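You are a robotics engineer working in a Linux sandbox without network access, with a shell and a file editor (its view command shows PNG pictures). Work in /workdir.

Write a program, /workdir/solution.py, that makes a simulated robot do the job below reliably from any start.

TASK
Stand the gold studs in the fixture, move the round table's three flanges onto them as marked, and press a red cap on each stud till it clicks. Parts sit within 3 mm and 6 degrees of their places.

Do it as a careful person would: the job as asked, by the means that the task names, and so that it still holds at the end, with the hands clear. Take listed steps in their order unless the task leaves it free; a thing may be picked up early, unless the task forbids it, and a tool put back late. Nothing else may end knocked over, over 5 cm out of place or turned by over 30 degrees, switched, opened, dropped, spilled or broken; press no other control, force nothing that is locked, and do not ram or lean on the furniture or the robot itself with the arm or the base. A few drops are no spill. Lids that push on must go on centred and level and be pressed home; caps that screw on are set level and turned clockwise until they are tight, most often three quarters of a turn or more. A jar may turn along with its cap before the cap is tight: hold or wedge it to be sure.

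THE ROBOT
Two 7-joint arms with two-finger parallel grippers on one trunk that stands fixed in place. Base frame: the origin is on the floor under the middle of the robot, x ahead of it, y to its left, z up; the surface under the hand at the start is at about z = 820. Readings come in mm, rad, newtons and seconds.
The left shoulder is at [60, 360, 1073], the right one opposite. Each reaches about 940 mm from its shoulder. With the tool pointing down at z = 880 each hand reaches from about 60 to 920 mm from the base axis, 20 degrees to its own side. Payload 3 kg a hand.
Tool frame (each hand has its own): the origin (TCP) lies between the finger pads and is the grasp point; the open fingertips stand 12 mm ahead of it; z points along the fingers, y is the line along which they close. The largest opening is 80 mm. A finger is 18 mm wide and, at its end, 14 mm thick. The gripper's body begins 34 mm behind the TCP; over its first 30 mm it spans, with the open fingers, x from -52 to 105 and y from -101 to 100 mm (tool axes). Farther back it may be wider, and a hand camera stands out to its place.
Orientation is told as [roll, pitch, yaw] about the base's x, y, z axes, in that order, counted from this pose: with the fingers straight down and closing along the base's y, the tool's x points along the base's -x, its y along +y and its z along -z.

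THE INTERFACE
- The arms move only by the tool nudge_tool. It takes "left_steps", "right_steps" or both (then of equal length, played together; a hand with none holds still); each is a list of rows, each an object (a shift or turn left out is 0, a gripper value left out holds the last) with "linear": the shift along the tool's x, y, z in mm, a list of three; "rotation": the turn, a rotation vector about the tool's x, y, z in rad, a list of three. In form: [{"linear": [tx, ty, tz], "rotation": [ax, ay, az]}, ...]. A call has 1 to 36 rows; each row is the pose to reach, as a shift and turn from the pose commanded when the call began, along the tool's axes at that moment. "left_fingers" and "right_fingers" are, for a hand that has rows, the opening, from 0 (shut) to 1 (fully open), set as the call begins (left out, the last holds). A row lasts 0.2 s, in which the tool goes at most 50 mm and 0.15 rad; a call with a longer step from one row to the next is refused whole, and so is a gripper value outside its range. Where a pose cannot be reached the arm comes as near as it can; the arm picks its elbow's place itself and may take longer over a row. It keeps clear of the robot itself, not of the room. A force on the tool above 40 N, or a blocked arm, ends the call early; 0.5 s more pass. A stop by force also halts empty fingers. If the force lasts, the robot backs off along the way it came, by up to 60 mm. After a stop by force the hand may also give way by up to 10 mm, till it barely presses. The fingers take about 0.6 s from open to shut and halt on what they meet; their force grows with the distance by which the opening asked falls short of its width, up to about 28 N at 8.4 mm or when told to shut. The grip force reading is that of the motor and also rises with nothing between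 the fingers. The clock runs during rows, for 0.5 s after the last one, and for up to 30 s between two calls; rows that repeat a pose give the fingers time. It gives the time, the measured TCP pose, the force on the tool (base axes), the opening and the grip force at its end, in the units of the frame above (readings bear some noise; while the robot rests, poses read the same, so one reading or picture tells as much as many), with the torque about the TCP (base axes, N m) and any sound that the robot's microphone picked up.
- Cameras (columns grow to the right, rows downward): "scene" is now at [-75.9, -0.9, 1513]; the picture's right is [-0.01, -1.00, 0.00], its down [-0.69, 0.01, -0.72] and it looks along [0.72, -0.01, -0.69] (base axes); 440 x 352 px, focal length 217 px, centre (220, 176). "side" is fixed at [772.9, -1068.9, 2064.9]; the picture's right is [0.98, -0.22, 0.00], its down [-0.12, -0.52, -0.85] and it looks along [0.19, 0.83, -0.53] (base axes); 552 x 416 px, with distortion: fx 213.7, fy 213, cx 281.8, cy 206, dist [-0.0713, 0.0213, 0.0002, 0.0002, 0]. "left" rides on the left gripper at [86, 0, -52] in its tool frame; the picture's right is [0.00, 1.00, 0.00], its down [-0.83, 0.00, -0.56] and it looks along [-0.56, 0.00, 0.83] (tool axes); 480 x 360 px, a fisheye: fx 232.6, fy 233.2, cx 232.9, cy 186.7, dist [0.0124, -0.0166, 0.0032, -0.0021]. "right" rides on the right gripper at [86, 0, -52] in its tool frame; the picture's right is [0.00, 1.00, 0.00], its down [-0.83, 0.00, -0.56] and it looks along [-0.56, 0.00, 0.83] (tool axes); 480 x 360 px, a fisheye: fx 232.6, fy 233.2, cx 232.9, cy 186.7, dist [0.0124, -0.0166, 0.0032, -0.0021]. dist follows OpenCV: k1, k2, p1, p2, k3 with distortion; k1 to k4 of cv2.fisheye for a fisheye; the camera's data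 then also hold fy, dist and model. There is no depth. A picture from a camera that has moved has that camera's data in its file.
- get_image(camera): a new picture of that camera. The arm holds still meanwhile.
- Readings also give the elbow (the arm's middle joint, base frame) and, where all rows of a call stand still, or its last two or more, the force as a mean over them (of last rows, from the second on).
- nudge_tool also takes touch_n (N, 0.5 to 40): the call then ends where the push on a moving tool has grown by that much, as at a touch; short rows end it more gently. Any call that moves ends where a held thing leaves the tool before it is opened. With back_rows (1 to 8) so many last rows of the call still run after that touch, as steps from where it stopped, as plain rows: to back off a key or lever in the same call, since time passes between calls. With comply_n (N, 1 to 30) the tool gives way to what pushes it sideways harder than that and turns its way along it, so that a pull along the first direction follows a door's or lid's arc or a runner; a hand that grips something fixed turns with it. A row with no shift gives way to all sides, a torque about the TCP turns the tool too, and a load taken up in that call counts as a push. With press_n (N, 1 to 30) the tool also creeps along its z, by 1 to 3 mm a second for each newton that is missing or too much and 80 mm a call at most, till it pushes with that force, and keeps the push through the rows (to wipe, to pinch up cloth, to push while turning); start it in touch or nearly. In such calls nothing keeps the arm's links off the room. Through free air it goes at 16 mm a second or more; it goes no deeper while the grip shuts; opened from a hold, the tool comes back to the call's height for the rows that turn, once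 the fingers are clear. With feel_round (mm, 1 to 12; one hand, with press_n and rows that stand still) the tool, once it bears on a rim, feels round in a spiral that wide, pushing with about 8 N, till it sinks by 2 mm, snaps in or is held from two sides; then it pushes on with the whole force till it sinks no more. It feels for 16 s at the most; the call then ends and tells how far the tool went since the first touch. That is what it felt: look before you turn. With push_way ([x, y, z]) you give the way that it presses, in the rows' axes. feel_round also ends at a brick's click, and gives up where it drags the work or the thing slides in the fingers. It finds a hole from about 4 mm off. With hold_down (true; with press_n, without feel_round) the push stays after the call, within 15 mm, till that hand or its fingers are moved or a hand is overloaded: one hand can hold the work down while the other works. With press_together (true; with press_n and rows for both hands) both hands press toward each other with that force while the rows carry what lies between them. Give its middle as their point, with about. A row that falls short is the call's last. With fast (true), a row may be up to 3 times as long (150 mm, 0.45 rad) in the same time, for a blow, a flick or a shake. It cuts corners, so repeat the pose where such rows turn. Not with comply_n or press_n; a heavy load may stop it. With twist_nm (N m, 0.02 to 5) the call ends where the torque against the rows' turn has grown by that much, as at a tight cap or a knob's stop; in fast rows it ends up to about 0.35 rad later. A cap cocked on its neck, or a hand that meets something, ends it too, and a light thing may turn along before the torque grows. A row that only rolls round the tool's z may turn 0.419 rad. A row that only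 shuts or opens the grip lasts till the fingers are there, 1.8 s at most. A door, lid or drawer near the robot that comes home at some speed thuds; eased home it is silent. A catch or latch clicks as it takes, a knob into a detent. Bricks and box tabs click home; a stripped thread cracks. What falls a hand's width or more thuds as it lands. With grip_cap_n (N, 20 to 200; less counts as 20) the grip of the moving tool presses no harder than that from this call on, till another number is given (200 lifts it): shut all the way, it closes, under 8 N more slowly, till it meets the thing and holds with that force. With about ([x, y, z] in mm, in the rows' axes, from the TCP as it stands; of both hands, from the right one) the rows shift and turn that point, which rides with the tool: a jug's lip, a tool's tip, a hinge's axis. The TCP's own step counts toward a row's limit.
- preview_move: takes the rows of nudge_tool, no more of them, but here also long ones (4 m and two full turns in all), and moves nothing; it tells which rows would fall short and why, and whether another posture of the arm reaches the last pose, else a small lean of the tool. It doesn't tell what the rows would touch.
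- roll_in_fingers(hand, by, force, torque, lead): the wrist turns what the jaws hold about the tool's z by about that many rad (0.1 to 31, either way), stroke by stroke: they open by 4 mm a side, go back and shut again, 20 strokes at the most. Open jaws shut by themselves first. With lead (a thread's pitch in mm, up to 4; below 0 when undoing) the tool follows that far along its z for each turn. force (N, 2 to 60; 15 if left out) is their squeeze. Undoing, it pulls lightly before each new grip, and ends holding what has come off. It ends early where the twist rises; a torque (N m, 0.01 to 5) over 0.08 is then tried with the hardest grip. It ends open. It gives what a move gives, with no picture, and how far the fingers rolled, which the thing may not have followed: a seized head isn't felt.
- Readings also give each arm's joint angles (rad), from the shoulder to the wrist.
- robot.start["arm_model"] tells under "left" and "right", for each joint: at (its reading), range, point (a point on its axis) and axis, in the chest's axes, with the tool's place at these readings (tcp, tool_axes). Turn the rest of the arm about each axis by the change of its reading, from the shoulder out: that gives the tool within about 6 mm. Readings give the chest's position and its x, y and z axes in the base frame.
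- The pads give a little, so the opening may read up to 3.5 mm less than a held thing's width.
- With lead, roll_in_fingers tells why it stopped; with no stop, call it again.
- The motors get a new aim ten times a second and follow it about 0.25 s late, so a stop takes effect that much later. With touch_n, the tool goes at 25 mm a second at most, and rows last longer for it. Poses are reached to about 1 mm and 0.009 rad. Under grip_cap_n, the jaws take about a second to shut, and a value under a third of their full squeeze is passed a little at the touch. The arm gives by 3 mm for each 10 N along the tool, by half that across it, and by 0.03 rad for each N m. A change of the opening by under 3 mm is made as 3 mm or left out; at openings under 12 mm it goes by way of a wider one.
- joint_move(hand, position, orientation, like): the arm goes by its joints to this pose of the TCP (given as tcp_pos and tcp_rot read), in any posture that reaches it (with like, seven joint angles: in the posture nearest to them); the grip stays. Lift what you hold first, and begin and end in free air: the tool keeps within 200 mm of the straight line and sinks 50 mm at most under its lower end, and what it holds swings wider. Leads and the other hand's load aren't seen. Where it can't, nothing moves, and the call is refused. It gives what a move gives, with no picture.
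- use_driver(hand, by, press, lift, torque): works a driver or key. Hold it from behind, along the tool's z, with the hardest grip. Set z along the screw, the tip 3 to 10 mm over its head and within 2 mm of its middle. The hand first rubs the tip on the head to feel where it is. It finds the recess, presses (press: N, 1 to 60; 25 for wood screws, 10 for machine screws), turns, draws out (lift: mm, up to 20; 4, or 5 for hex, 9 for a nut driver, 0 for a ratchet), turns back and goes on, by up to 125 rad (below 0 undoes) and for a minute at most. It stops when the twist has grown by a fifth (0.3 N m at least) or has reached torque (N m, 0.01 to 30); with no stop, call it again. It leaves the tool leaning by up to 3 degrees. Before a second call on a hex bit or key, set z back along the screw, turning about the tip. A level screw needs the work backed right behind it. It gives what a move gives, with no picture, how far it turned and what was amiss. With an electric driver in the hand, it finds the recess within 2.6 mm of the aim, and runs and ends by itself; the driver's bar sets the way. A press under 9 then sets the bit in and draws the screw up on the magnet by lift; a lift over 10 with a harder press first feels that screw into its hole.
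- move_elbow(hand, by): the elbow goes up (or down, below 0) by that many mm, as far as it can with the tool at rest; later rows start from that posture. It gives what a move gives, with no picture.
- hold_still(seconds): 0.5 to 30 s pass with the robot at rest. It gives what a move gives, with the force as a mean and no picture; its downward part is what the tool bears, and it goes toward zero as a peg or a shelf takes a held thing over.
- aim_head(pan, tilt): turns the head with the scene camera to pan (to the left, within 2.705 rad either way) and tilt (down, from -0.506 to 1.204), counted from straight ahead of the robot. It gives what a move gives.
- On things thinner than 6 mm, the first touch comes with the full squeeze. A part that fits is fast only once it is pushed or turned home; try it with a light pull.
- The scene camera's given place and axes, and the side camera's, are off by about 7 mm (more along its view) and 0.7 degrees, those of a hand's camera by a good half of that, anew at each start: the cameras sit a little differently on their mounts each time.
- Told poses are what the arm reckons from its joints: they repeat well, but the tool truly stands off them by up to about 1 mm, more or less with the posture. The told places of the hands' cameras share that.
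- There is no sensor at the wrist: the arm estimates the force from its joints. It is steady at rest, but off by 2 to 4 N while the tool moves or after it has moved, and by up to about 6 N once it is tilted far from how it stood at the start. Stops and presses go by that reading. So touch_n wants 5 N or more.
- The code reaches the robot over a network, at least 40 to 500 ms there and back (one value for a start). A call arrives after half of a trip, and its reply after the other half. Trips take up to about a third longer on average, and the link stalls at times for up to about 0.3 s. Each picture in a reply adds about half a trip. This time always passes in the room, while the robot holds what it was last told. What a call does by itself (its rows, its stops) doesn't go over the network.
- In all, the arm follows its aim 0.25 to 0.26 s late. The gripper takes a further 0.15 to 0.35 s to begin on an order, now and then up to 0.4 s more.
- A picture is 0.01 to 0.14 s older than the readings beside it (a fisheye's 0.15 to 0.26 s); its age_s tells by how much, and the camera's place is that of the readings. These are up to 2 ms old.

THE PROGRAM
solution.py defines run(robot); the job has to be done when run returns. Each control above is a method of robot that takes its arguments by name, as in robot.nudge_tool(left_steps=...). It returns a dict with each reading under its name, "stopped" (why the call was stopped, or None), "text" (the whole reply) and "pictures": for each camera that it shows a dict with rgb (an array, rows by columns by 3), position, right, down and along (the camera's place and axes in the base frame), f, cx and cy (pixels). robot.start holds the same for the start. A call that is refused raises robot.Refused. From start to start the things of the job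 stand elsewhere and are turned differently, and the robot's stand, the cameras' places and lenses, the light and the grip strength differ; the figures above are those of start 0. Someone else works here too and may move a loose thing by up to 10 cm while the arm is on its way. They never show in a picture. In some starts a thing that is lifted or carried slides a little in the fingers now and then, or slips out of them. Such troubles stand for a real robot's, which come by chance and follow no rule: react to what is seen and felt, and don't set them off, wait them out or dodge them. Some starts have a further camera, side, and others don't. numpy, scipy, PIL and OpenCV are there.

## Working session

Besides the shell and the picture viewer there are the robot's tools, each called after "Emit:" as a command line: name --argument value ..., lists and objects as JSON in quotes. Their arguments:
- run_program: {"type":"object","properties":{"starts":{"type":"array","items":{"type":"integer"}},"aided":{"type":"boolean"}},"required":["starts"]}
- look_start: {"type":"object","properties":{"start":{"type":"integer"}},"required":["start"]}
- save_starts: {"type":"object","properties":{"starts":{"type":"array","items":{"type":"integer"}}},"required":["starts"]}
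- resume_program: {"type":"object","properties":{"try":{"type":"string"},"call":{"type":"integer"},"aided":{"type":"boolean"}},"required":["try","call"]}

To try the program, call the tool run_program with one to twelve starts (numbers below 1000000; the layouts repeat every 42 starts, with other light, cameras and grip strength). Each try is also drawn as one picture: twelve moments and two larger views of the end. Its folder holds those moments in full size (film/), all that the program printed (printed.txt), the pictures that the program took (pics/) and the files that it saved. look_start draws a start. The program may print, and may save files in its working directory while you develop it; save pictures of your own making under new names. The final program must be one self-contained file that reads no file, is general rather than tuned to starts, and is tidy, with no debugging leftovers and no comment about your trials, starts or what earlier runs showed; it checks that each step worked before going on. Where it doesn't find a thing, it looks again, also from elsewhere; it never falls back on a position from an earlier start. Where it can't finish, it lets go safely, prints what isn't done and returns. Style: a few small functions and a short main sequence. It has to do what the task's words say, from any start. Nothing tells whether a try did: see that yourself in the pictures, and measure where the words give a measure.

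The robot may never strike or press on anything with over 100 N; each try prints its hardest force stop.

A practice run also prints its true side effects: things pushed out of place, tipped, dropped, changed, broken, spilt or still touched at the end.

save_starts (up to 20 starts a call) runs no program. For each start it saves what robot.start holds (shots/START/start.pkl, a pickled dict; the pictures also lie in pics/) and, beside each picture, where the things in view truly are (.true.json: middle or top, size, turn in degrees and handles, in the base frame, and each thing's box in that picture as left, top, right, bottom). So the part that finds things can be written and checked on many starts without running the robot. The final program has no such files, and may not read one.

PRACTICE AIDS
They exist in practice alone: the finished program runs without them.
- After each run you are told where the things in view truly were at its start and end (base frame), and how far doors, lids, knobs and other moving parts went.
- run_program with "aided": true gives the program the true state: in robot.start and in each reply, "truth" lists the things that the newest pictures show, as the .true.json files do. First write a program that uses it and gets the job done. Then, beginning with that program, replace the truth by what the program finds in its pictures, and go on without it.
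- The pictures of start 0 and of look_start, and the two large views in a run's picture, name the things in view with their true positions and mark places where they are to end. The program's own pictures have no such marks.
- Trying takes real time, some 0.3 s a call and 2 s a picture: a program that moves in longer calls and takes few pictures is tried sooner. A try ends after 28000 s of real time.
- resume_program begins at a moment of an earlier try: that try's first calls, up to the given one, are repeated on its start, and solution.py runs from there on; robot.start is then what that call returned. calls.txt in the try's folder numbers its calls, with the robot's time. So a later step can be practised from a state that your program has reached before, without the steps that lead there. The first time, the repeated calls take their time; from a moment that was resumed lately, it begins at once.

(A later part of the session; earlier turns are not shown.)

```bash
cd /workdir; cat > st.py <<'EOF'
import json,glob,pickle
for s in range(46):
    T={}
    for f in glob.glob(f'shots/{s}/pics/*.true.json'):
        for t in json.load(open(f))['things']:
            T[(t['name'],tuple(t['centre']))]=t
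    d=pickle.load(open(f'shots/{s}/start.pkl','rb'))
    print('==',s,list(d['pictures']),d['left_tcp_pos'],d['right_tcp_pos'])
    for n in sorted(set(k[0] for k in T)):
        print('  ',n,' '.join('(%d,%d,%d|%s,%s)'%(*t['centre'],t.get('yaw') and int(t.get('yaw')),t.get('tilt')) for k,t in T.items() if k[0]==n))
EOF
python3 st.py | head -150
```

```text
== 0 ['scene', 'right', 'left', 'side'] [596.9, 304.6, 1151.8] [526.3, -186.6, 1129.5]
   blue flange (684,345,894|73,3)
   brass flange (748,196,893|13,3)
   copper flange (832,358,894|16,4)
   gold stud (634,267,827|91,97) (651,218,838|-99,0) (547,35,838|-56,0) (574,-15,838|151,0) (655,-261,838|-24,0) (725,21,838|55,0)
   red thread cap (672,-205,827|176,90) (603,107,831|-93,93) (713,-65,827|29,90) (703,-210,827|-155,90) (726,90,827|67,90) (550,-325,827|144,90)
   round table index button (631,-9,865|None,None)
== 1 ['scene', 'right', 'left', 'side'] [642.0, 185.6, 1132.4] [494.3, -271.9, 1177.5]
   blue flange (646,269,894|175,0)
   brass flange (727,142,894|107,4)
   copper flange (791,349,894|-159,0)
   gold stud (582,-169,838|82,0) (527,11,838|-134,0) (578,127,827|101,97) (527,-58,838|72,0) (624,-305,838|-58,0) (496,-369,838|11,0)
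   red thread cap (462,-154,827|21,90) (592,-264,827|-84,90) (652,-102,827|-19,90) (498,-172,835|179,90) (609,-120,827|-102,90) (540,-335,827|121,90)
   small round table (765,225,882|None,None)
== 2 ['scene', 'right', 'left', 'side'] [547.3, 260.3, 1123.5] [624.1, -256.3, 1137.3]
   blue flange (723,369,894|-11,0)
   brass flange (887,291,893|-96,3)
   copper flange (847,529,891|-172,0)
   gold stud (570,-202,838|-170,0) (669,329,838|-155,0) (524,99,838|66,0) (636,-129,838|-163,0) (552,108,827|-100,97) (578,-163,838|-85,0)
   red thread cap (522,-121,827|-171,90) (605,313,831|6,90) (552,197,827|-131,90) (732,146,830|46,105) (534,147,827|-57,90) (678,-183,827|22,90)
   round table power switch (631,152,872|None,None)
== 3 ['scene', 'right', 'left', 'side'] [568.1, 241.9, 1140.3] [596.5, -282.4, 1141.0]
   blue flange (609,171,894|150,3)
   brass flange (765,61,894|-108,5)
   copper flange (746,296,894|-119,0)
   gauge plunger (803,-415,1027|None,None)
   gold stud (446,-29,838|151,0) (530,-376,838|-62,0) (626,-106,838|-173,0) (455,-69,838|30,0) (574,-358,838|5,0)
   red thread cap (555,125,827|175,90) (487,-205,835|85,90) (555,-149,827|-107,90) (625,-157,827|-76,90) (491,-319,835|1,90) (431,-109,827|-78,90)
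   stud (599,-239,841|88,96)
== 4 ['scene', 'right', 'left', 'side'] [591.8, 354.4, 1120.1] [578.1, -217.3, 1129.9]
   blue flange (778,258,893|-114,3)
   brass flange (936,196,893|-128,3)
   copper flange (931,412,894|138,0)
   gold stud (721,301,838|-166,0) (683,-209,838|-162,0) (754,-157,838|-26,0) (587,91,838|113,0) (587,-226,838|147,0) (684,-54,838|-125,0)
   red thread cap (706,-164,827|-55,90) (699,195,827|-174,90) (743,-294,827|-15,90) (736,-227,827|-76,90) (691,-283,827|-57,90)
   small round table (865,325,882|None,None)
   stud (749,-89,841|88,96)
== 5 ['scene', 'right', 'left', 'side'] [482.4, 189.6, 1179.8] [629.3, -233.7, 1130.8]
   blue flange (743,210,894|47,0)
   brass flange (796,77,894|-5,3)
   copper flange (891,283,893|-46,4)
   gold stud (718,70,838|-99,0) (687,-154,838|-25,0) (589,-99,838|59,0) (590,-23,838|22,0) (638,-433,838|-180,0) (684,-365,838|87,0)
   red thread cap (730,-409,827|113,90) (625,-100,827|174,90) (593,-141,827|90,90) (720,31,827|-110,90) (736,-311,827|-148,90) (585,-381,827|-6,90)
   round table index button (681,-109,865|None,None)
== 6 ['scene', 'right', 'left', 'side'] [500.9, 208.4, 1176.8] [508.2, -299.1, 1158.2]
   blue flange (637,175,891|-90,0)
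   brass flange (765,47,891|0.0,0)
   copper flange (740,300,894|90,0)
   gold stud (596,111,838|54,0) (620,-329,838|-8,0) (679,-155,838|-101,0) (533,-365,838|-17,0) (633,-151,841|135,0) (558,-451,838|101,0)
   red thread cap (516,-50,827|86,90) (642,83,827|-97,90) (490,-142,827|-14,90) (521,-110,827|-144,90) (567,-414,827|93,90) (579,-372,827|69,90)
   stud (649,-239,841|88,96)
== 7 ['scene', 'right', 'left', 'side'] [583.2, 317.5, 1078.7] [625.3, -206.7, 1088.1]
   blue flange (737,275,891|-90,0)
   brass flange (877,152,894|-83,4)
   copper flange (878,375,893|93,4)
   gold stud (705,193,838|-71,0) (770,176,838|-179,0) (654,-313,838|-93,0) (605,70,838|132,0) (652,-185,843|-90,0) (601,-315,838|39,0)
   red thread cap (749,-287,827|-2,90) (543,-62,827|-7,90) (750,-220,827|105,90) (582,30,827|61,90) (706,-214,827|-134,90) (641,-261,827|88,90)
   stud (749,-139,841|88,96)
== 8 ['scene', 'right', 'left', 'side'] [632.1, 129.1, 1102.2] [577.3, -389.2, 1143.0]
   blue flange (635,152,894|-90,0)
   brass flange (806,25,891|-145,0)
   copper flange (765,253,891|-180,0)
   gold stud (619,-465,838|21,0) (490,-393,838|-43,0) (664,32,838|101,0) (676,-63,838|63,0) (635,-364,838|165,0) (586,-419,838|135,0)
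   red thread cap (573,-471,827|-155,90) (487,-98,827|-172,90) (582,33,827|40,90) (517,-173,827|-19,90) (587,-299,827|-120,90) (590,-266,827|-77,90)
   small round table (765,125,882|None,None)
== 9 ['scene', 'right', 'left', 'side'] [470.3, 316.6, 1093.0] [562.6, -109.2, 1119.8]
   blue flange (720,362,893|-78,4)
   brass flange (917,208,894|39,3)
   copper flange (916,430,894|-167,3)
   gold stud (659,302,842|155,0) (708,316,838|-164,0) (685,-112,838|-172,0) (700,-255,838|-6,0) (704,-211,838|143,0) (584,36,838|-79,0)
   red thread cap (687,-136,827|0.0,90) (646,-21,835|-36,90) (759,162,827|-147,90) (615,75,827|-161,90) (754,-170,827|147,90) (593,115,827|-77,90)
   round table index button (681,41,865|None,None)
== 10 ['scene', 'right', 'left', 'side'] [524.7, 296.2, 1166.9] [583.5, -269.0, 1132.7]
   blue flange (737,275,891|-90,0)
   brass flange (901,160,894|178,0)
   copper flange (869,391,894|-144,0)
   gold stud (710,-224,838|130,0) (567,133,827|-83,97) (678,118,827|-100,97) (640,-313,838|168,0) (628,-258,838|67,0) (776,4,838|-177,0)
   red thread cap (594,186,831|-174,90) (645,-66,835|22,90) (781,96,827|41,90) (704,139,827|-36,90) (584,79,827|-152,90) (584,-28,827|95,90)
   stud (749,-139,841|88,96)
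== 11 ['scene', 'right', 'left', 'side'] [514.5, 20.4, 1177.0] [520.9, -436.2, 1142.9]
   blue flange (737,175,891|-90,0)
   brass flange (916,45,894|-129,0)
   copper flange (865,303,891|-180,0)
   gold stud (679,-408,838|134,0) (594,-64,838|-112,0) (749,-310,838|102,0) (603,-403,838|64,0) (770,-141,838|78,0) (704,-320,838|28,0)
   red thread cap (606,-361,827|-15,90) (657,84,831|4,90) (732,-366,827|-30,90) (659,-243,835|-20,90) (600,-105,827|126,90) (710,56,827|-73,90)
   round table power switch (681,-48,872|None,None)
== 12 ['scene', 'right', 'left', 'side'] [537.3, 299.5, 1115.9] [615.5, -167.8, 1115.3]
   blue flange (620,263,894|-80,0)
   brass flange (767,144,894|-155,4)
   copper flange (715,417,894|162,5)
   gauge plunger (803,-315,1027|None,None)
   gold stud (478,-269,838|-83,0) (450,-348,838|13,0) (582,99,841|80,0) (618,134,838|-144,0) (600,-223,838|159,0) (457,12,838|34,0)
   red thread cap (625,21,827|80,90) (577,169,827|14,90) (499,-207,835|162,90) (441,71,827|87,90) (565,-318,827|150,90)
   stud (599,-139,841|88,96)
== 13 ['scene', 'right', 'left', 'side'] [586.2, 252.1, 1107.6] [603.9, -269.5, 1084.4]
   blue flange (737,175,891|-90,0)
   brass flange (857,99,894|-108,5)
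   copper flange (874,274,894|-143,0)
   gold stud (594,71,842|13,0) (730,-313,838|86,0) (683,-317,838|7,0) (581,-22,838|-30,0) (689,-438,838|-102,0) (693,-384,838|-162,0)
   red thread cap (619,-35,827|-175,90) (622,-397,827|46,90) (624,-202,835|157,90) (605,-108,827|-5,90) (740,-382,827|81,90)
   round table index button (681,-109,865|None,None)
   stud (749,-239,841|88,96)
== 14 ['scene', 'right', 'left', 'side'] [481.9, 222.8, 1074.5] [535.8, -214.2, 1076.0]
   blue flange (677,93,894|-40,2)
   brass flange (833,-9,893|45,4)
   copper flange (828,161,893|-84,4)
   gold stud (690,1,838|163,0) (688,-460,838|60,0) (535,-480,838|-107,0) (516,-55,827|-116,97) (708,-531,838|-36,0)
   red thread cap (642,21,827|111,90) (634,-366,827|-149,90) (652,-101,827|-120,90) (532,-143,827|-73,90) (543,-95,827|106,90)
   round table index button (631,-209,865|None,None)
   round table power switch (631,-148,872|None,None)
   stud (711,-325,840|-87,85)
== 15 ['scene', 'right', 'left', 'side'] [438.9, 541.9, 1175.4] [469.3, -365.0, 1083.0]
   blue flange (737,125,891|-90,0)
   brass flange (882,34,893|-104,4)
   copper flange (886,273,894|175,0)
   gold stud (627,-152,838|105,0) (774,-23,838|175,0) (682,-269,838|85,0) (630,-499,838|40,0) (720,-357,838|93,0) (625,-68,838|146,0)
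   red thread cap (593,-449,827|-122,90) (650,-254,834|77,95) (673,-443,827|-43,90) (654,-330,834|-149,100) (590,-203,831|77,116) (578,-374,827|-149,90)
   round table index button (681,-159,865|None,None)
== 16 ['scene', 'right', 'left', 'side'] [662.5, 182.4, 1162.9] [481.1, -182.0, 1172.9]
   blue flange (737,225,891|-90,0)
   brass flange (785,90,893|-35,2)
   copper flange (853,309,893|-63,4)
   gold stud (581,-8,838|-24,0) (652,-154,843|-90,0) (695,-275,838|80,0) (736,148,838|-164,0) (672,-363,838|-106,0) (769,-55,838|-153,0)
   red thread cap (645,-321,827|-160,90) (772,2,827|-14,90) (537,110,827|156,90) (590,-316,827|62,90) (694,-174,827|51,90) (730,-356,827|-76,90)
   round table power switch (681,2,872|None,None)
== 17 ['scene', 'right', 'left', 'side'] [600.1, 246.9, 1139.6] [490.3, -171.2, 1120.1]
   blue flange (644,286,894|-84,3)
   brass flange (773,113,893|-97,4)
   copper flange (725,325,891|176,0)
   gold stud (564,-101,841|-57,0) (485,-3,838|-66,0) (604,-97,838|-127,0) (518,-56,838|-42,0) (671,10,827|16,97) (480,57,838|167,0)
   red thread cap (648,83,827|153,90) (630,-348,827|-102,90) (521,-142,835|5,90) (588,-313,827|-56,90) (499,-313,827|76,90) (604,-262,827|-153,90)
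   round table index button (581,-59,865|None,None)
== 18 ['scene', 'right', 'left', 'side'] [586.0, 127.5, 1116.4] [494.5, -271.9, 1106.1]
   blue flange (737,225,891|-90,0)
   brass flange (930,115,893|130,4)
   copper flange (910,333,894|86,5)
   gold stud (772,-89,838|-34,0) (580,33,838|-72,0) (727,138,838|28,0) (674,-378,838|-82,0) (737,-357,838|104,0)
   red thread cap (634,-347,827|69,90) (587,-328,827|-78,90) (695,-197,827|-20,90) (697,-340,827|-105,90) (621,-76,827|-37,90) (646,-216,835|88,90)
   round table index button (681,-59,865|None,None)
   round table power switch (681,2,872|None,None)
== 19 ['scene', 'right', 'left', 'side'] [646.9, 248.9, 1124.3] [550.5, -162.7, 1148.9]
   blue flange (667,368,891|78,0)
   brass flange (824,244,893|113,3)
   copper flange (812,414,894|-4,3)
   gold stud (489,-202,838|70,0) (507,43,827|-66,97) (506,104,838|-15,0) (633,-245,838|80,0) (619,-195,838|-176,0)
   red thread cap (636,191,827|173,90) (680,13,827|109,90) (535,-278,827|75,90) (556,-230,827|47,90) (605,-5,827|-14,90) (562,-68,835|118,90)
   round table power switch (581,102,872|None,None)
   small round table (765,325,882|None,None)
== 20 ['scene', 'right', 'left', 'side'] [436.2, 298.6, 1159.2] [666.8, -205.9, 1147.4]
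   blue flange (657,251,894|18,4)
```

```bash
cd /workdir; python3 st.py | tail -n +149 | grep -v 'round table '; cat > cam.py <<'EOF'
import numpy as np, cv2, json
def project(p,P):
    R=np.array([p['right'],p['down'],p['along']],float)
    c=(np.asarray(P,float)-np.asarray(p['position']))@R.T
    fx=p['f'];fy=p.get('fy',fx)
    if p.get('model')=='fisheye':
        r=np.hypot(c[...,0],c[...,1]);th=np.arctan2(r,c[...,2]);k=p['dist'];t2=th*th
        d=th*(1+t2*(k[0]+t2*(k[1]+t2*(k[2]+t2*k[3]))))/np.maximum(r,1e-9)
        return np.stack([p['cx']+fx*d*c[...,0],p['cy']+fy*d*c[...,1]],-1)
    x=c[...,0]/c[...,2];y=c[...,1]/c[...,2]
    if 'dist' in p:
        k=p['dist'];r2=x*x+y*y;g=1+k[0]*r2+k[1]*r2*r2
        x=x*g;y=y*g
    return np.stack([p['cx']+fx*x,p['cy']+fy*y],-1)
def ortho(p,z,x0,x1,y0,y1,res):
    xs=np.arange(x1,x0,-res);ys=np.arange(y1,y0,-res)
    X,Y=np.meshgrid(xs,ys,indexing='ij')
    uv=project(p,np.stack([X,Y,np.full_like(X,z)],-1)).astype(np.float32)
    return cv2.remap(p['rgb'],uv[...,0],uv[...,1],cv2.INTER_CUBIC)
def load(f):
    p=json.load(open(f[:-4]+'.json'));p['rgb']=cv2.imread(f)[...,::-1].copy();return p
EOF
python3 - <<'EOF'
import pickle,cv2,numpy as np
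from cam import *
for g in range(4):
    rows=[]
    for s in range(g*4,g*4+4):
        d=pickle.load(open(f'shots/{s}/start.pkl','rb'))
        a=ortho(d['pictures']['left'],830,400,900,-50,650,1.2)
        b=ortho(d['pictures']['right'],830,400,900,-600,200,1.2)
        rows.append(np.hstack([a,b]))
    cv2.imwrite(f'v/o{g}.png',np.vstack(rows)[...,::-1])
EOF
```

```text
== 20 ['scene', 'right', 'left', 'side'] [436.2, 298.6, 1159.2] [666.8, -205.9, 1147.4]
   blue flange (657,251,894|18,4)
   brass flange (826,167,893|-89,4)
   copper flange (829,376,893|-71,4)
   gauge plunger (853,-315,1027|None,None)
   gold stud (509,-1,838|64,0) (481,-248,838|-52,0) (488,-40,838|29,0) (582,139,827|-121,97) (539,-299,838|-154,0) (617,-317,838|-34,0)
   red thread cap (494,146,831|-12,90) (611,-119,827|141,90) (642,-275,827|-45,90) (663,-48,827|-62,90) (632,156,827|-55,90) (558,-261,827|89,90)
== 21 ['scene', 'right', 'left', 'side'] [578.6, 253.3, 1104.7] [555.3, -273.0, 1145.1]
   blue flange (692,227,894|54,0)
   brass flange (869,165,894|147,3)
   copper flange (847,354,893|1,4)
   gold stud (657,-268,838|92,0) (683,193,838|104,0) (589,99,838|20,0) (617,-271,838|-174,0) (534,11,838|109,0)
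   red thread cap (737,8,827|-115,90) (582,-207,835|-102,90) (691,-225,827|95,90) (561,-326,827|-40,90) (636,-89,827|-35,90) (532,61,827|-172,90)
== 22 ['scene', 'right', 'left'] [463.3, 228.9, 1146.1] [562.8, -241.4, 1177.9]
   blue flange (674,243,894|-110,0)
   brass flange (795,160,894|-83,5)
   copper flange (827,361,893|-78,4)
   gold stud (641,199,838|-149,0) (554,53,838|-89,0) (569,-18,838|159,0) (725,-18,838|-16,0) (619,-308,838|19,0) (687,-236,838|-16,0)
   red thread cap (723,27,827|95,90) (520,-109,827|130,90) (639,-264,827|-67,90) (561,-308,827|-155,90) (567,-245,827|-149,90) (540,-30,827|-7,90)
== 23 ['scene', 'right', 'left', 'side'] [480.9, 291.7, 1082.0] [596.9, -204.7, 1086.0]
   blue flange (772,302,894|-64,3)
   brass flange (940,185,894|-15,3)
   copper flange (915,403,891|180,0)
   gold stud (755,240,838|-179,0) (642,101,838|-69,0) (702,-131,843|-90,0) (669,-43,838|-73,0) (643,-271,838|23,0) (773,-205,838|-71,0)
   red thread cap (647,42,827|167,90) (686,-250,827|107,90) (784,-263,827|180,90) (749,-257,827|102,90) (738,-100,827|179,90) (649,-1,827|-86,90)
== 24 ['scene', 'right', 'left', 'side'] [635.3, 236.9, 1072.5] [580.1, -296.6, 1127.6]
   blue flange (654,260,894|-172,0)
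   brass flange (803,90,894|0.0,0)
   copper flange (828,335,893|50,4)
   gold stud (632,157,838|2,0) (672,8,827|151,97) (603,-336,838|-75,0) (561,-313,838|-3,0) (485,-394,838|25,0) (552,-262,843|-90,0)
   red thread cap (501,-39,827|102,90) (538,-359,827|-57,90) (539,-101,834|104,93) (646,-286,827|21,90) (500,16,827|-77,90) (468,-118,827|4,90)
== 25 ['scene', 'right', 'left', 'side'] [470.5, 357.1, 1125.9] [599.7, -108.6, 1170.8]
   blue flange (637,325,891|-90,0)
   brass flange (761,254,894|-61,0)
   copper flange (766,435,894|-124,0)
   gauge plunger (853,-265,1027|None,None)
   gold stud (598,199,838|-84,0) (568,-269,838|-161,0) (500,-215,838|12,0) (665,110,827|2,97) (645,-211,838|124,0) (582,-92,838|-56,0)
   red thread cap (611,-269,827|-122,90) (589,-206,827|-61,90) (520,-14,835|-128,90) (586,1,827|-92,90) (481,40,827|-175,90) (630,-163,827|179,90)
== 26 ['scene', 'right', 'left', 'side'] [484.5, 302.0, 1150.2] [641.9, -138.1, 1174.2]
   blue flange (737,325,891|-90,0)
   brass flange (865,197,891|0.0,0)
   copper flange (893,412,893|-72,4)
   gold stud (725,-234,838|-10,0) (773,24,838|1,0) (776,125,838|-154,0) (619,36,838|-96,0) (625,-282,838|119,0) (712,-179,838|76,0)
   red thread cap (715,259,827|98,90) (725,-5,830|-5,90) (637,-13,835|24,90) (734,186,827|12,90) (667,-268,827|-156,90) (625,-116,835|-50,90)
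   stud (749,-89,841|88,96)
== 27 ['scene', 'right', 'left', 'side'] [584.1, 296.7, 1080.1] [630.7, -232.3, 1141.4]
   blue flange (667,180,894|-86,0)
   brass flange (856,82,891|33,0)
   copper flange (804,258,894|-166,5)
   gold stud (668,116,838|-71,0) (652,-379,838|10,0) (694,-315,838|-114,0) (637,-207,838|150,0) (533,-120,838|-96,0) (679,3,841|77,0)
   red thread cap (563,-214,835|-48,90) (598,-363,827|-11,90) (724,-99,827|-127,90) (530,-8,827|-134,90) (555,-414,827|-133,90) (563,-60,827|164,90)
== 28 ['scene', 'right', 'left', 'side'] [534.3, 116.1, 1170.0] [507.2, -258.5, 1168.2]
   blue flange (687,275,891|-90,0)
   brass flange (792,168,893|113,4)
   copper flange (840,363,893|113,4)
   gold stud (664,-210,838|58,0) (602,-104,843|-90,0) (716,-45,838|106,0) (680,-282,838|-75,0) (727,98,838|165,0) (551,-253,838|-63,0)
   red thread cap (704,-226,827|-165,90) (554,-197,835|62,90) (549,-337,827|-145,90) (641,-274,827|179,90) (617,-66,835|-144,90) (564,48,827|123,90)
== 29 ['scene', 'right', 'left', 'side'] [476.6, 323.7, 1144.9] [559.1, -193.3, 1073.3]
   blue flange (616,307,891|-150,0)
   brass flange (756,132,894|165,3)
   copper flange (684,418,893|5,4)
   gold stud (628,61,838|-38,0) (562,175,838|76,0) (539,-159,838|-139,0) (458,89,838|-88,0) (540,-304,838|-154,0) (442,-251,838|-15,0)
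   red thread cap (550,-226,827|-11,90) (466,-308,827|149,90) (461,-175,835|-112,90) (442,18,827|-11,90) (541,-90,827|-22,90) (479,33,827|-2,90)
   stud (599,-139,841|88,96)
== 30 ['scene', 'right', 'left', 'side'] [483.1, 180.1, 1170.3] [592.4, -316.8, 1101.8]
   blue flange (787,125,891|-90,0)
   brass flange (903,26,893|75,4)
   copper flange (951,244,894|-110,0)
   gold stud (708,64,842|176,0) (740,-233,838|-160,0) (800,12,838|-178,0) (805,69,838|-117,0) (802,-361,838|40,0) (681,-439,838|89,0)
   red thread cap (722,-406,827|-11,90) (637,-172,827|-94,90) (693,-269,835|-122,90) (629,-324,827|-171,90) (795,-438,827|26,90) (717,-479,827|130,90)
== 31 ['scene', 'right', 'left', 'side'] [471.2, 295.0, 1142.4] [606.0, -182.2, 1112.5]
   blue flange (749,371,894|-100,3)
   brass flange (926,230,894|50,3)
   copper flange (886,447,894|81,5)
   gold stud (700,1,827|-58,97) (591,124,838|0.0,0) (614,-211,838|84,0) (760,203,838|156,0) (723,-260,838|-163,0) (591,-264,838|-125,0)
   red thread cap (780,127,827|37,90) (691,-85,827|14,90) (740,-217,827|-65,90) (634,-39,835|85,90) (715,211,827|-72,90) (615,52,827|61,90)
   stud (749,-89,841|88,96)
== 32 ['scene', 'right', 'left', 'side'] [536.7, 177.8, 1111.6] [597.3, -306.2, 1128.6]
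   blue flange (592,316,894|91,0)
   brass flange (781,140,894|-127,4)
   copper flange (700,383,893|-94,4)
   gauge plunger (803,-315,1027|None,None)
   gold stud (485,-287,838|-100,0) (541,-52,838|123,0) (542,181,838|-122,0) (540,-127,838|0.0,0) (431,-263,838|-155,0) (502,-212,843|-90,0)
   red thread cap (599,-223,827|169,90) (434,82,827|6,90) (488,-79,835|-84,90) (444,36,827|-92,90) (477,-344,827|170,90) (551,-237,827|176,90)
== 33 ['scene', 'right', 'left', 'side'] [534.8, 284.3, 1137.4] [537.6, -173.9, 1154.9]
   blue flange (737,225,891|-90,0)
   brass flange (865,97,891|0.0,0)
   copper flange (879,308,894|-116,5)
   gold stud (590,20,838|36,0) (726,95,838|66,0) (627,-350,838|132,0) (773,-100,838|32,0) (688,153,838|-104,0) (687,-131,838|-160,0)
   red thread cap (583,131,830|-162,106) (591,-33,827|-142,90) (709,-273,827|-103,90) (606,-73,827|75,90) (685,69,827|-165,90)
== 34 ['scene', 'right', 'left', 'side'] [640.0, 224.0, 1144.6] [526.8, -204.6, 1124.9]
   blue flange (614,166,894|103,0)
   brass flange (767,63,894|70,4)
   copper flange (752,282,891|157,0)
   gold stud (544,19,838|158,0) (442,116,842|52,0) (552,-378,838|-72,0) (443,-80,838|115,0) (625,-147,838|102,0) (433,-406,838|33,0)
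   red thread cap (487,-147,828|80,83) (582,-340,827|-20,90) (530,-244,827|-6,90) (446,-17,827|87,90) (454,-364,827|169,90) (488,-420,827|91,90)
== 35 ['scene', 'right', 'left', 'side'] [521.4, 290.2, 1142.1] [519.1, -111.9, 1145.9]
   blue flange (624,300,894|-40,5)
   brass flange (798,234,894|137,3)
   copper flange (776,419,894|171,0)
   gold stud (536,-190,838|-157,0) (600,-265,838|-133,0) (497,36,838|-31,0) (603,-4,838|-93,0) (588,-102,838|23,0) (487,-223,838|33,0)
   red thread cap (491,-125,835|-118,90) (509,0,831|145,70) (614,-220,827|-42,90) (647,211,827|127,90) (503,85,827|61,90) (521,-266,827|64,90)
== 36 ['scene', 'right', 'left', 'side'] [602.2, 131.4, 1141.4] [494.5, -225.3, 1153.1]
   blue flange (717,61,893|70,4)
   brass flange (877,12,893|-60,4)
   copper flange (837,238,894|-37,3)
   gold stud (550,-144,838|-154,0) (632,-313,838|-70,0) (726,-142,827|-136,97) (702,-360,838|-68,0) (548,-408,838|-82,0) (618,-434,838|42,0)
   red thread cap (675,73,827|-162,90) (643,-11,827|-128,90) (601,-355,834|-177,102) (527,-201,827|136,90) (724,-204,827|83,90) (611,-205,833|74,106)
== 37 ['scene', 'right', 'left', 'side'] [496.3, 270.1, 1077.3] [553.5, -225.2, 1144.0]
   blue flange (830,203,894|-145,3)
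   brass flange (938,77,894|171,3)
   copper flange (915,353,891|180,0)
   gold stud (638,124,842|-6,0) (775,-352,838|168,0) (751,-119,827|-180,97) (791,-270,838|82,0) (778,68,838|-89,0)
   red thread cap (740,-292,827|121,90) (633,-297,827|131,90) (692,-142,835|121,90) (634,-63,827|81,90) (629,-8,827|-106,90) (682,-371,827|-19,90)
   stud (799,-189,841|88,96)
== 38 ['scene', 'right', 'left', 'side'] [484.4, 304.5, 1111.7] [577.8, -183.0, 1152.4]
   blue flange (787,325,891|-90,0)
   brass flange (929,185,893|175,3)
   copper flange (924,412,894|83,0)
   gold stud (794,236,838|78,0) (669,72,838|-56,0) (638,29,838|122,0) (756,-273,838|-32,0) (780,-232,838|63,0) (633,146,838|159,0)
   red thread cap (748,-5,827|59,90) (653,-264,827|160,90) (777,-192,827|79,90) (685,-213,827|56,90) (642,-209,827|85,90)
   stud (799,-89,841|88,96)
== 39 ['scene', 'right', 'left', 'side'] [555.2, 217.3, 1151.9] [556.0, -263.6, 1101.3]
   blue flange (665,243,893|100,2)
   brass flange (807,192,894|29,5)
   copper flange (831,362,893|-117,4)
   gold stud (719,-39,838|-74,0) (544,115,842|-146,0) (640,-148,838|92,0) (547,-311,838|-139,0) (663,183,838|-168,0) (560,-31,838|148,0)
   red thread cap (539,21,827|-4,90) (674,-211,827|1,90) (688,-258,827|112,90) (693,-343,827|36,90) (548,-256,827|131,90) (628,-281,827|85,90)
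   stud (699,-139,841|88,96)
== 40 ['scene', 'right', 'left', 'side'] [533.7, 270.8, 1138.3] [637.5, -254.9, 1093.4]
   blue flange (687,275,891|-90,0)
   brass flange (815,147,891|0.0,0)
   copper flange (846,386,894|-35,3)
   gauge plunger (903,-315,1027|None,None)
   gold stud (728,154,838|-96,0) (571,59,838|-15,0) (658,-248,838|16,0) (639,-193,838|8,0) (574,-311,838|-146,0)
   red thread cap (665,-305,827|-10,90) (564,-350,827|69,90) (677,-216,827|-92,90) (663,-61,827|-139,90) (643,161,827|-75,90) (693,154,827|177,90)
   stud (699,-139,841|88,96)
== 41 ['scene', 'right', 'left', 'side'] [484.8, 362.4, 1077.1] [676.3, -145.4, 1152.3]
   blue flange (668,246,894|88,3)
   brass flange (868,154,894|-128,4)
   copper flange (875,384,893|88,4)
   gauge plunger (903,-315,1027|None,None)
   gold stud (723,-42,838|-170,0) (649,-299,838|-6,0) (646,-256,838|120,0) (691,-226,838|-36,0) (633,-207,838|-58,0)
   red thread cap (670,177,827|58,90) (603,124,831|180,90) (535,242,831|-133,111) (526,-136,827|-174,90) (559,-267,827|-138,90) (557,74,827|15,90)
   stud (699,-139,841|88,96)
== 42 ['scene', 'right', 'left', 'side'] [466.2, 237.8, 1164.8] [581.3, -158.9, 1144.6]
   blue flange (684,345,894|73,3)
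   brass flange (748,196,893|13,3)
   copper flange (832,358,894|16,4)
   gold stud (634,267,827|91,97) (651,218,838|-99,0) (547,35,838|-56,0) (574,-15,838|151,0) (655,-261,838|-24,0) (725,21,838|55,0)
   red thread cap (672,-205,827|176,90) (603,107,831|-93,93) (713,-65,827|29,90) (703,-210,827|-155,90) (726,90,827|67,90) (550,-325,827|144,90)
== 43 ['scene', 'right', 'left', 'side'] [620.6, 287.6, 1135.8] [496.4, -180.8, 1115.3]
   blue flange (646,269,894|175,0)
   brass flange (727,142,894|107,4)
   copper flange (791,349,894|-159,0)
   gold stud (582,-169,838|82,0) (527,11,838|-134,0) (578,127,827|101,97) (527,-58,838|72,0) (624,-305,838|-58,0) (496,-369,838|11,0)
   red thread cap (462,-154,827|21,90) (592,-264,827|-84,90) (652,-102,827|-19,90) (498,-172,835|179,90) (609,-120,827|-102,90) (540,-335,827|121,90)
== 44 ['scene', 'right', 'left', 'side'] [435.5, 295.0, 1113.6] [517.4, -124.4, 1141.4]
   blue flange (723,369,894|-11,0)
   brass flange (887,291,893|-96,3)
   copper flange (847,529,891|-172,0)
   gold stud (571,-202,838|-170,0) (669,329,838|-155,0) (524,99,838|66,0) (637,-128,838|-162,0) (552,108,827|-100,97) (578,-163,838|-85,0)
   red thread cap (522,-121,827|-171,90) (605,313,831|6,90) (552,197,827|-131,90) (732,146,830|46,105) (534,147,827|-57,90) (678,-183,827|22,90)
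== 45 ['scene', 'right', 'left', 'side'] [521.1, 294.5, 1085.8] [514.4, -191.7, 1094.4]
   blue flange (609,171,894|150,3)
   brass flange (765,61,894|-108,5)
   copper flange (746,296,894|-119,0)
   gold stud (613,85,838|94,0) (446,-29,838|151,0) (530,-376,838|-62,0) (626,-106,838|-173,0) (455,-69,838|30,0) (574,-358,838|5,0)
   red thread cap (555,125,827|175,90) (487,-205,835|85,90) (555,-149,827|-107,90) (625,-157,827|-76,90) (491,-319,835|1,90) (431,-109,827|-78,90)
```

View /workdir/v/o0.png

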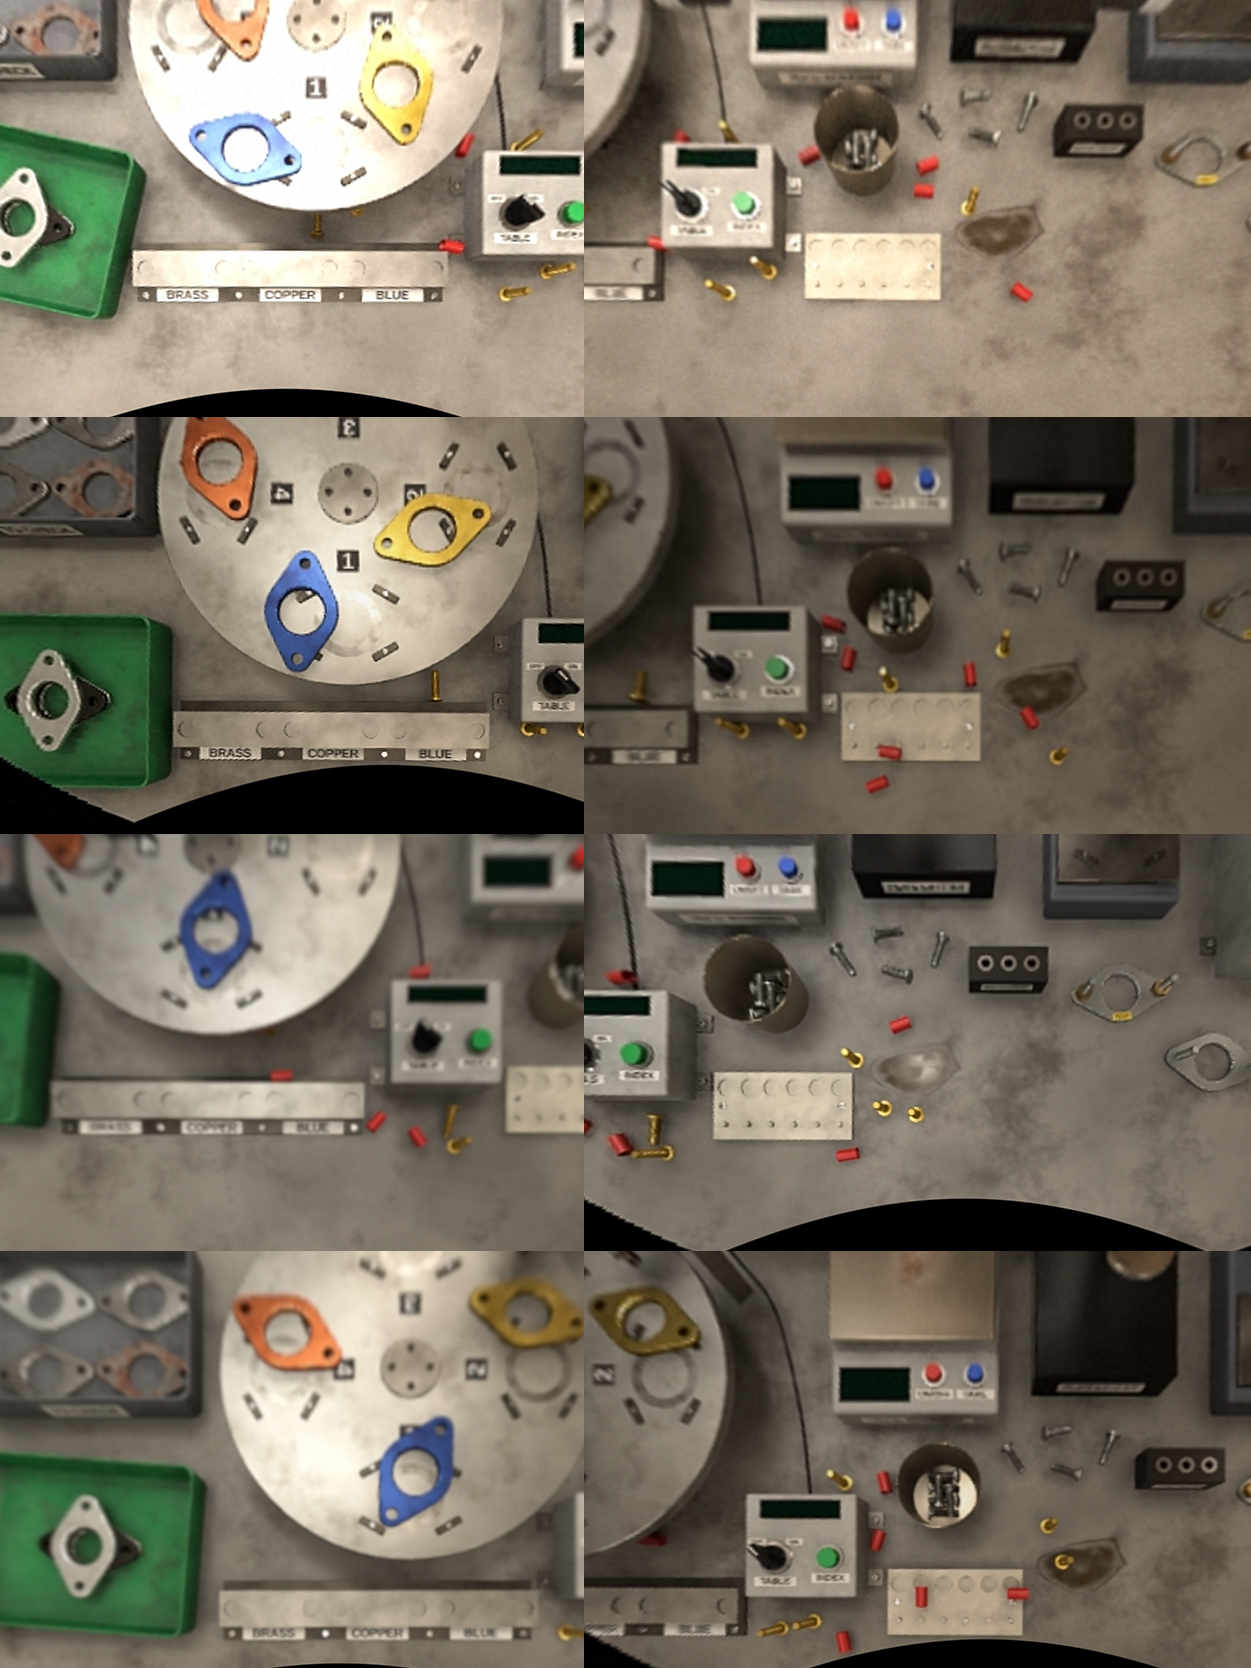

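```bash
cd /workdir; cat > off.py <<'EOF'
import pickle,cv2,numpy as np,json,glob
from cam import *
def truth(s):
    T={}
    for f in glob.glob(f'shots/{s}/pics/*.true.json'):
        for t in json.load(open(f))['things']:
            T[(t['name'],tuple(t['centre']))]=t
    return list(T.values())
if __name__=='__main__':
    d=pickle.load(open(f'shots/0/start.pkl','rb'))
    def G(d):
        a=ortho(d['pictures']['left'],830,300,1000,-200,800,2).astype(np.float32).mean(2)
        b=ortho(d['pictures']['right'],830,300,1000,-700,300,2).astype(np.float32).mean(2)
        return [cv2.GaussianBlur(np.log(x+20),(0,0),1.5)-cv2.GaussianBlur(np.log(x+20),(0,0),8) for x in (a,b)]
    a0,b0=G(d)
    # templates: fixture and plate
    ta=a0[(1000-620)//2:(1000-520)//2,(800-500)//2:(800-90)//2]
    tb=b0[(1000-720)//2:(1000-530)//2,(300-100)//2:(300+240)//2]
    O={}
    for s in range(42):
        d=pickle.load(open(f'shots/{s}/start.pkl','rb'));a,b=G(d)
        r=cv2.matchTemplate(a,ta,cv2.TM_CCOEFF_NORMED);_,m,_,l=cv2.minMaxLoc(r)
        r=cv2.matchTemplate(b,tb,cv2.TM_CCOEFF_NORMED);_,m2,_,l2=cv2.minMaxLoc(r)
        o1=(1000-2*l[1]-620,800-2*l[0]-500);o2=(1000-2*l2[1]-720,300-2*l2[0]-100)
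        k=None
        for t in truth(s):
            c=t['centre']
            if t['name']=='small round table':k=(c[0],c[1])
            if t['name']=='round table index button':k=(c[0]+184,c[1]+284)
            if t['name']=='round table power switch':k=(c[0]+184,c[1]+223)
        o=o1 if m>m2 else o2
        e=(815+round(o[0]/50)*50,275+round(o[1]/50)*50)
        print(s,o1,round(m,2),o2,round(m2,2),e,k)
        O[s]=k or e
    json.dump(O,open('centres.json','w'))
EOF
python3 off.py
```

```text
0 (0, 0) 1.0 (0, 0) 1.0 (815, 275) (815.0, 275.0)
1 (-52, -50) 0.54 (-56, -40) 0.87 (765, 225) (765.0, 225.0)
2 (2, 96) 0.87 (-18, 128) 0.68 (815, 375) (815.0, 375.0)
3 (-106, -104) 0.79 (-120, -100) 0.65 (715, 175) None
4 (40, 52) 0.89 (44, 60) 0.83 (865, 325) (865.0, 325.0)
5 (50, -102) 0.81 (44, -104) 0.87 (865, 175) (865.0, 175.0)
6 (-52, -108) 0.95 (-60, -98) 0.87 (765, 175) None
7 (48, -2) 0.86 (42, 4) 0.83 (865, 275) None
8 (-52, -152) 0.5 (-58, -140) 0.8 (765, 125) (765.0, 125.0)
9 (42, 52) 0.76 (46, 50) 0.91 (865, 325) (865.0, 325.0)
10 (48, -10) 0.84 (46, 8) 0.82 (865, 275) None
11 (44, -104) 0.74 (44, -76) 0.74 (865, 175) (865.0, 175.0)
12 (-102, -4) 0.94 (-114, -2) 0.57 (715, 275) None
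13 (50, -100) 0.86 (42, -96) 0.9 (865, 175) (865.0, 175.0)
14 (0, -204) 0.72 (2, -210) 0.8 (815, 75) (815.0, 75.0)
15 (38, -136) 0.61 (56, -140) 0.51 (865, 125) (865.0, 125.0)
16 (44, -54) 0.87 (42, -60) 0.82 (865, 225) (865.0, 225.0)
17 (-50, -50) 0.85 (-58, -60) 0.8 (765, 225) (765.0, 225.0)
18 (46, -52) 0.83 (52, -48) 0.84 (865, 225) (865.0, 225.0)
19 (-54, 44) 0.44 (-64, 50) 0.83 (765, 325) (765.0, 325.0)
20 (-50, -6) 0.8 (-62, 0) 0.6 (765, 275) None
21 (2, -8) 0.86 (-8, 14) 0.8 (815, 275) (815.0, 275.0)
22 (-2, 4) 0.79 (-2, -2) 0.88 (815, 275) (815.0, 275.0)
23 (100, -6) 0.71 (96, 6) 0.85 (915, 275) (915.0, 275.0)
24 (-56, -54) 0.43 (-72, -40) 0.77 (765, 225) (765.0, 225.0)
25 (-50, 48) 0.9 (-74, 50) 0.81 (765, 325) None
26 (42, 44) 0.76 (36, 40) 0.81 (865, 325) None
27 (0, -108) 0.89 (-10, -108) 0.75 (815, 175) (815.0, 175.0)
28 (0, 0) 0.83 (-2, 6) 0.88 (815, 275) (815.0, 275.0)
29 (-110, -4) 0.89 (-112, 8) 0.7 (715, 275) None
30 (92, -152) 0.84 (98, -154) 0.9 (915, 125) (915.0, 125.0)
31 (44, 48) 0.78 (38, 58) 0.83 (865, 325) None
32 (-94, -6) 0.87 (-130, 16) 0.57 (715, 275) None
33 (42, -54) 0.87 (42, -52) 0.85 (865, 225) (865.0, 225.0)
34 (330, 188) 0.57 (-122, -102) 0.8 (715, 175) (715.0, 175.0)
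35 (-46, 44) 0.94 (-58, 48) 0.86 (765, 325) (765.0, 325.0)
36 (-2, -154) 0.89 (-8, -158) 0.8 (815, 125) (815.0, 125.0)
37 (100, -50) 0.66 (98, -54) 0.86 (915, 225) (915.0, 225.0)
38 (98, 42) 0.73 (92, 52) 0.92 (915, 325) (915.0, 325.0)
39 (0, 2) 0.89 (-8, 14) 0.78 (815, 275) None
40 (-2, 0) 0.95 (-16, 12) 0.71 (815, 275) None
41 (-2, 0) 0.78 (-18, 2) 0.71 (815, 275) None
```

```bash
cd /workdir; python3 - <<'EOF'
import pickle,cv2,numpy as np,json
from cam import *
C=json.load(open('centres.json'))
rows=[]
for s in range(42):
    d=pickle.load(open(f'shots/{s}/start.pkl','rb'));cx,cy=C[str(s)]
    a=ortho(d['pictures']['left'],828,cx-310,cx-200,cy-220,cy+260,1.2)
    cv2.putText(a,str(s),(2,12),0,.45,(255,0,0))
    rows.append(a)
cv2.imwrite('v/lab.png',np.hstack([np.vstack(rows[i*14:i*14+14]) for i in range(3)])[...,::-1])
rows=[]
for s in range(42):
    d=pickle.load(open(f'shots/{s}/start.pkl','rb'));cx,cy=C[str(s)]
    a=ortho(d['pictures']['right'],828,cx-320,cx+20,cy-720,cy-150,2.2)
    cv2.putText(a,str(s),(2,12),0,.45,(255,0,0))
    rows.append(a)
cv2.imwrite('v/lab2.png',np.hstack([np.vstack(rows[i*7:i*7+7]) for i in range(6)])[...,::-1])
EOF
```

```text
(no output)
```

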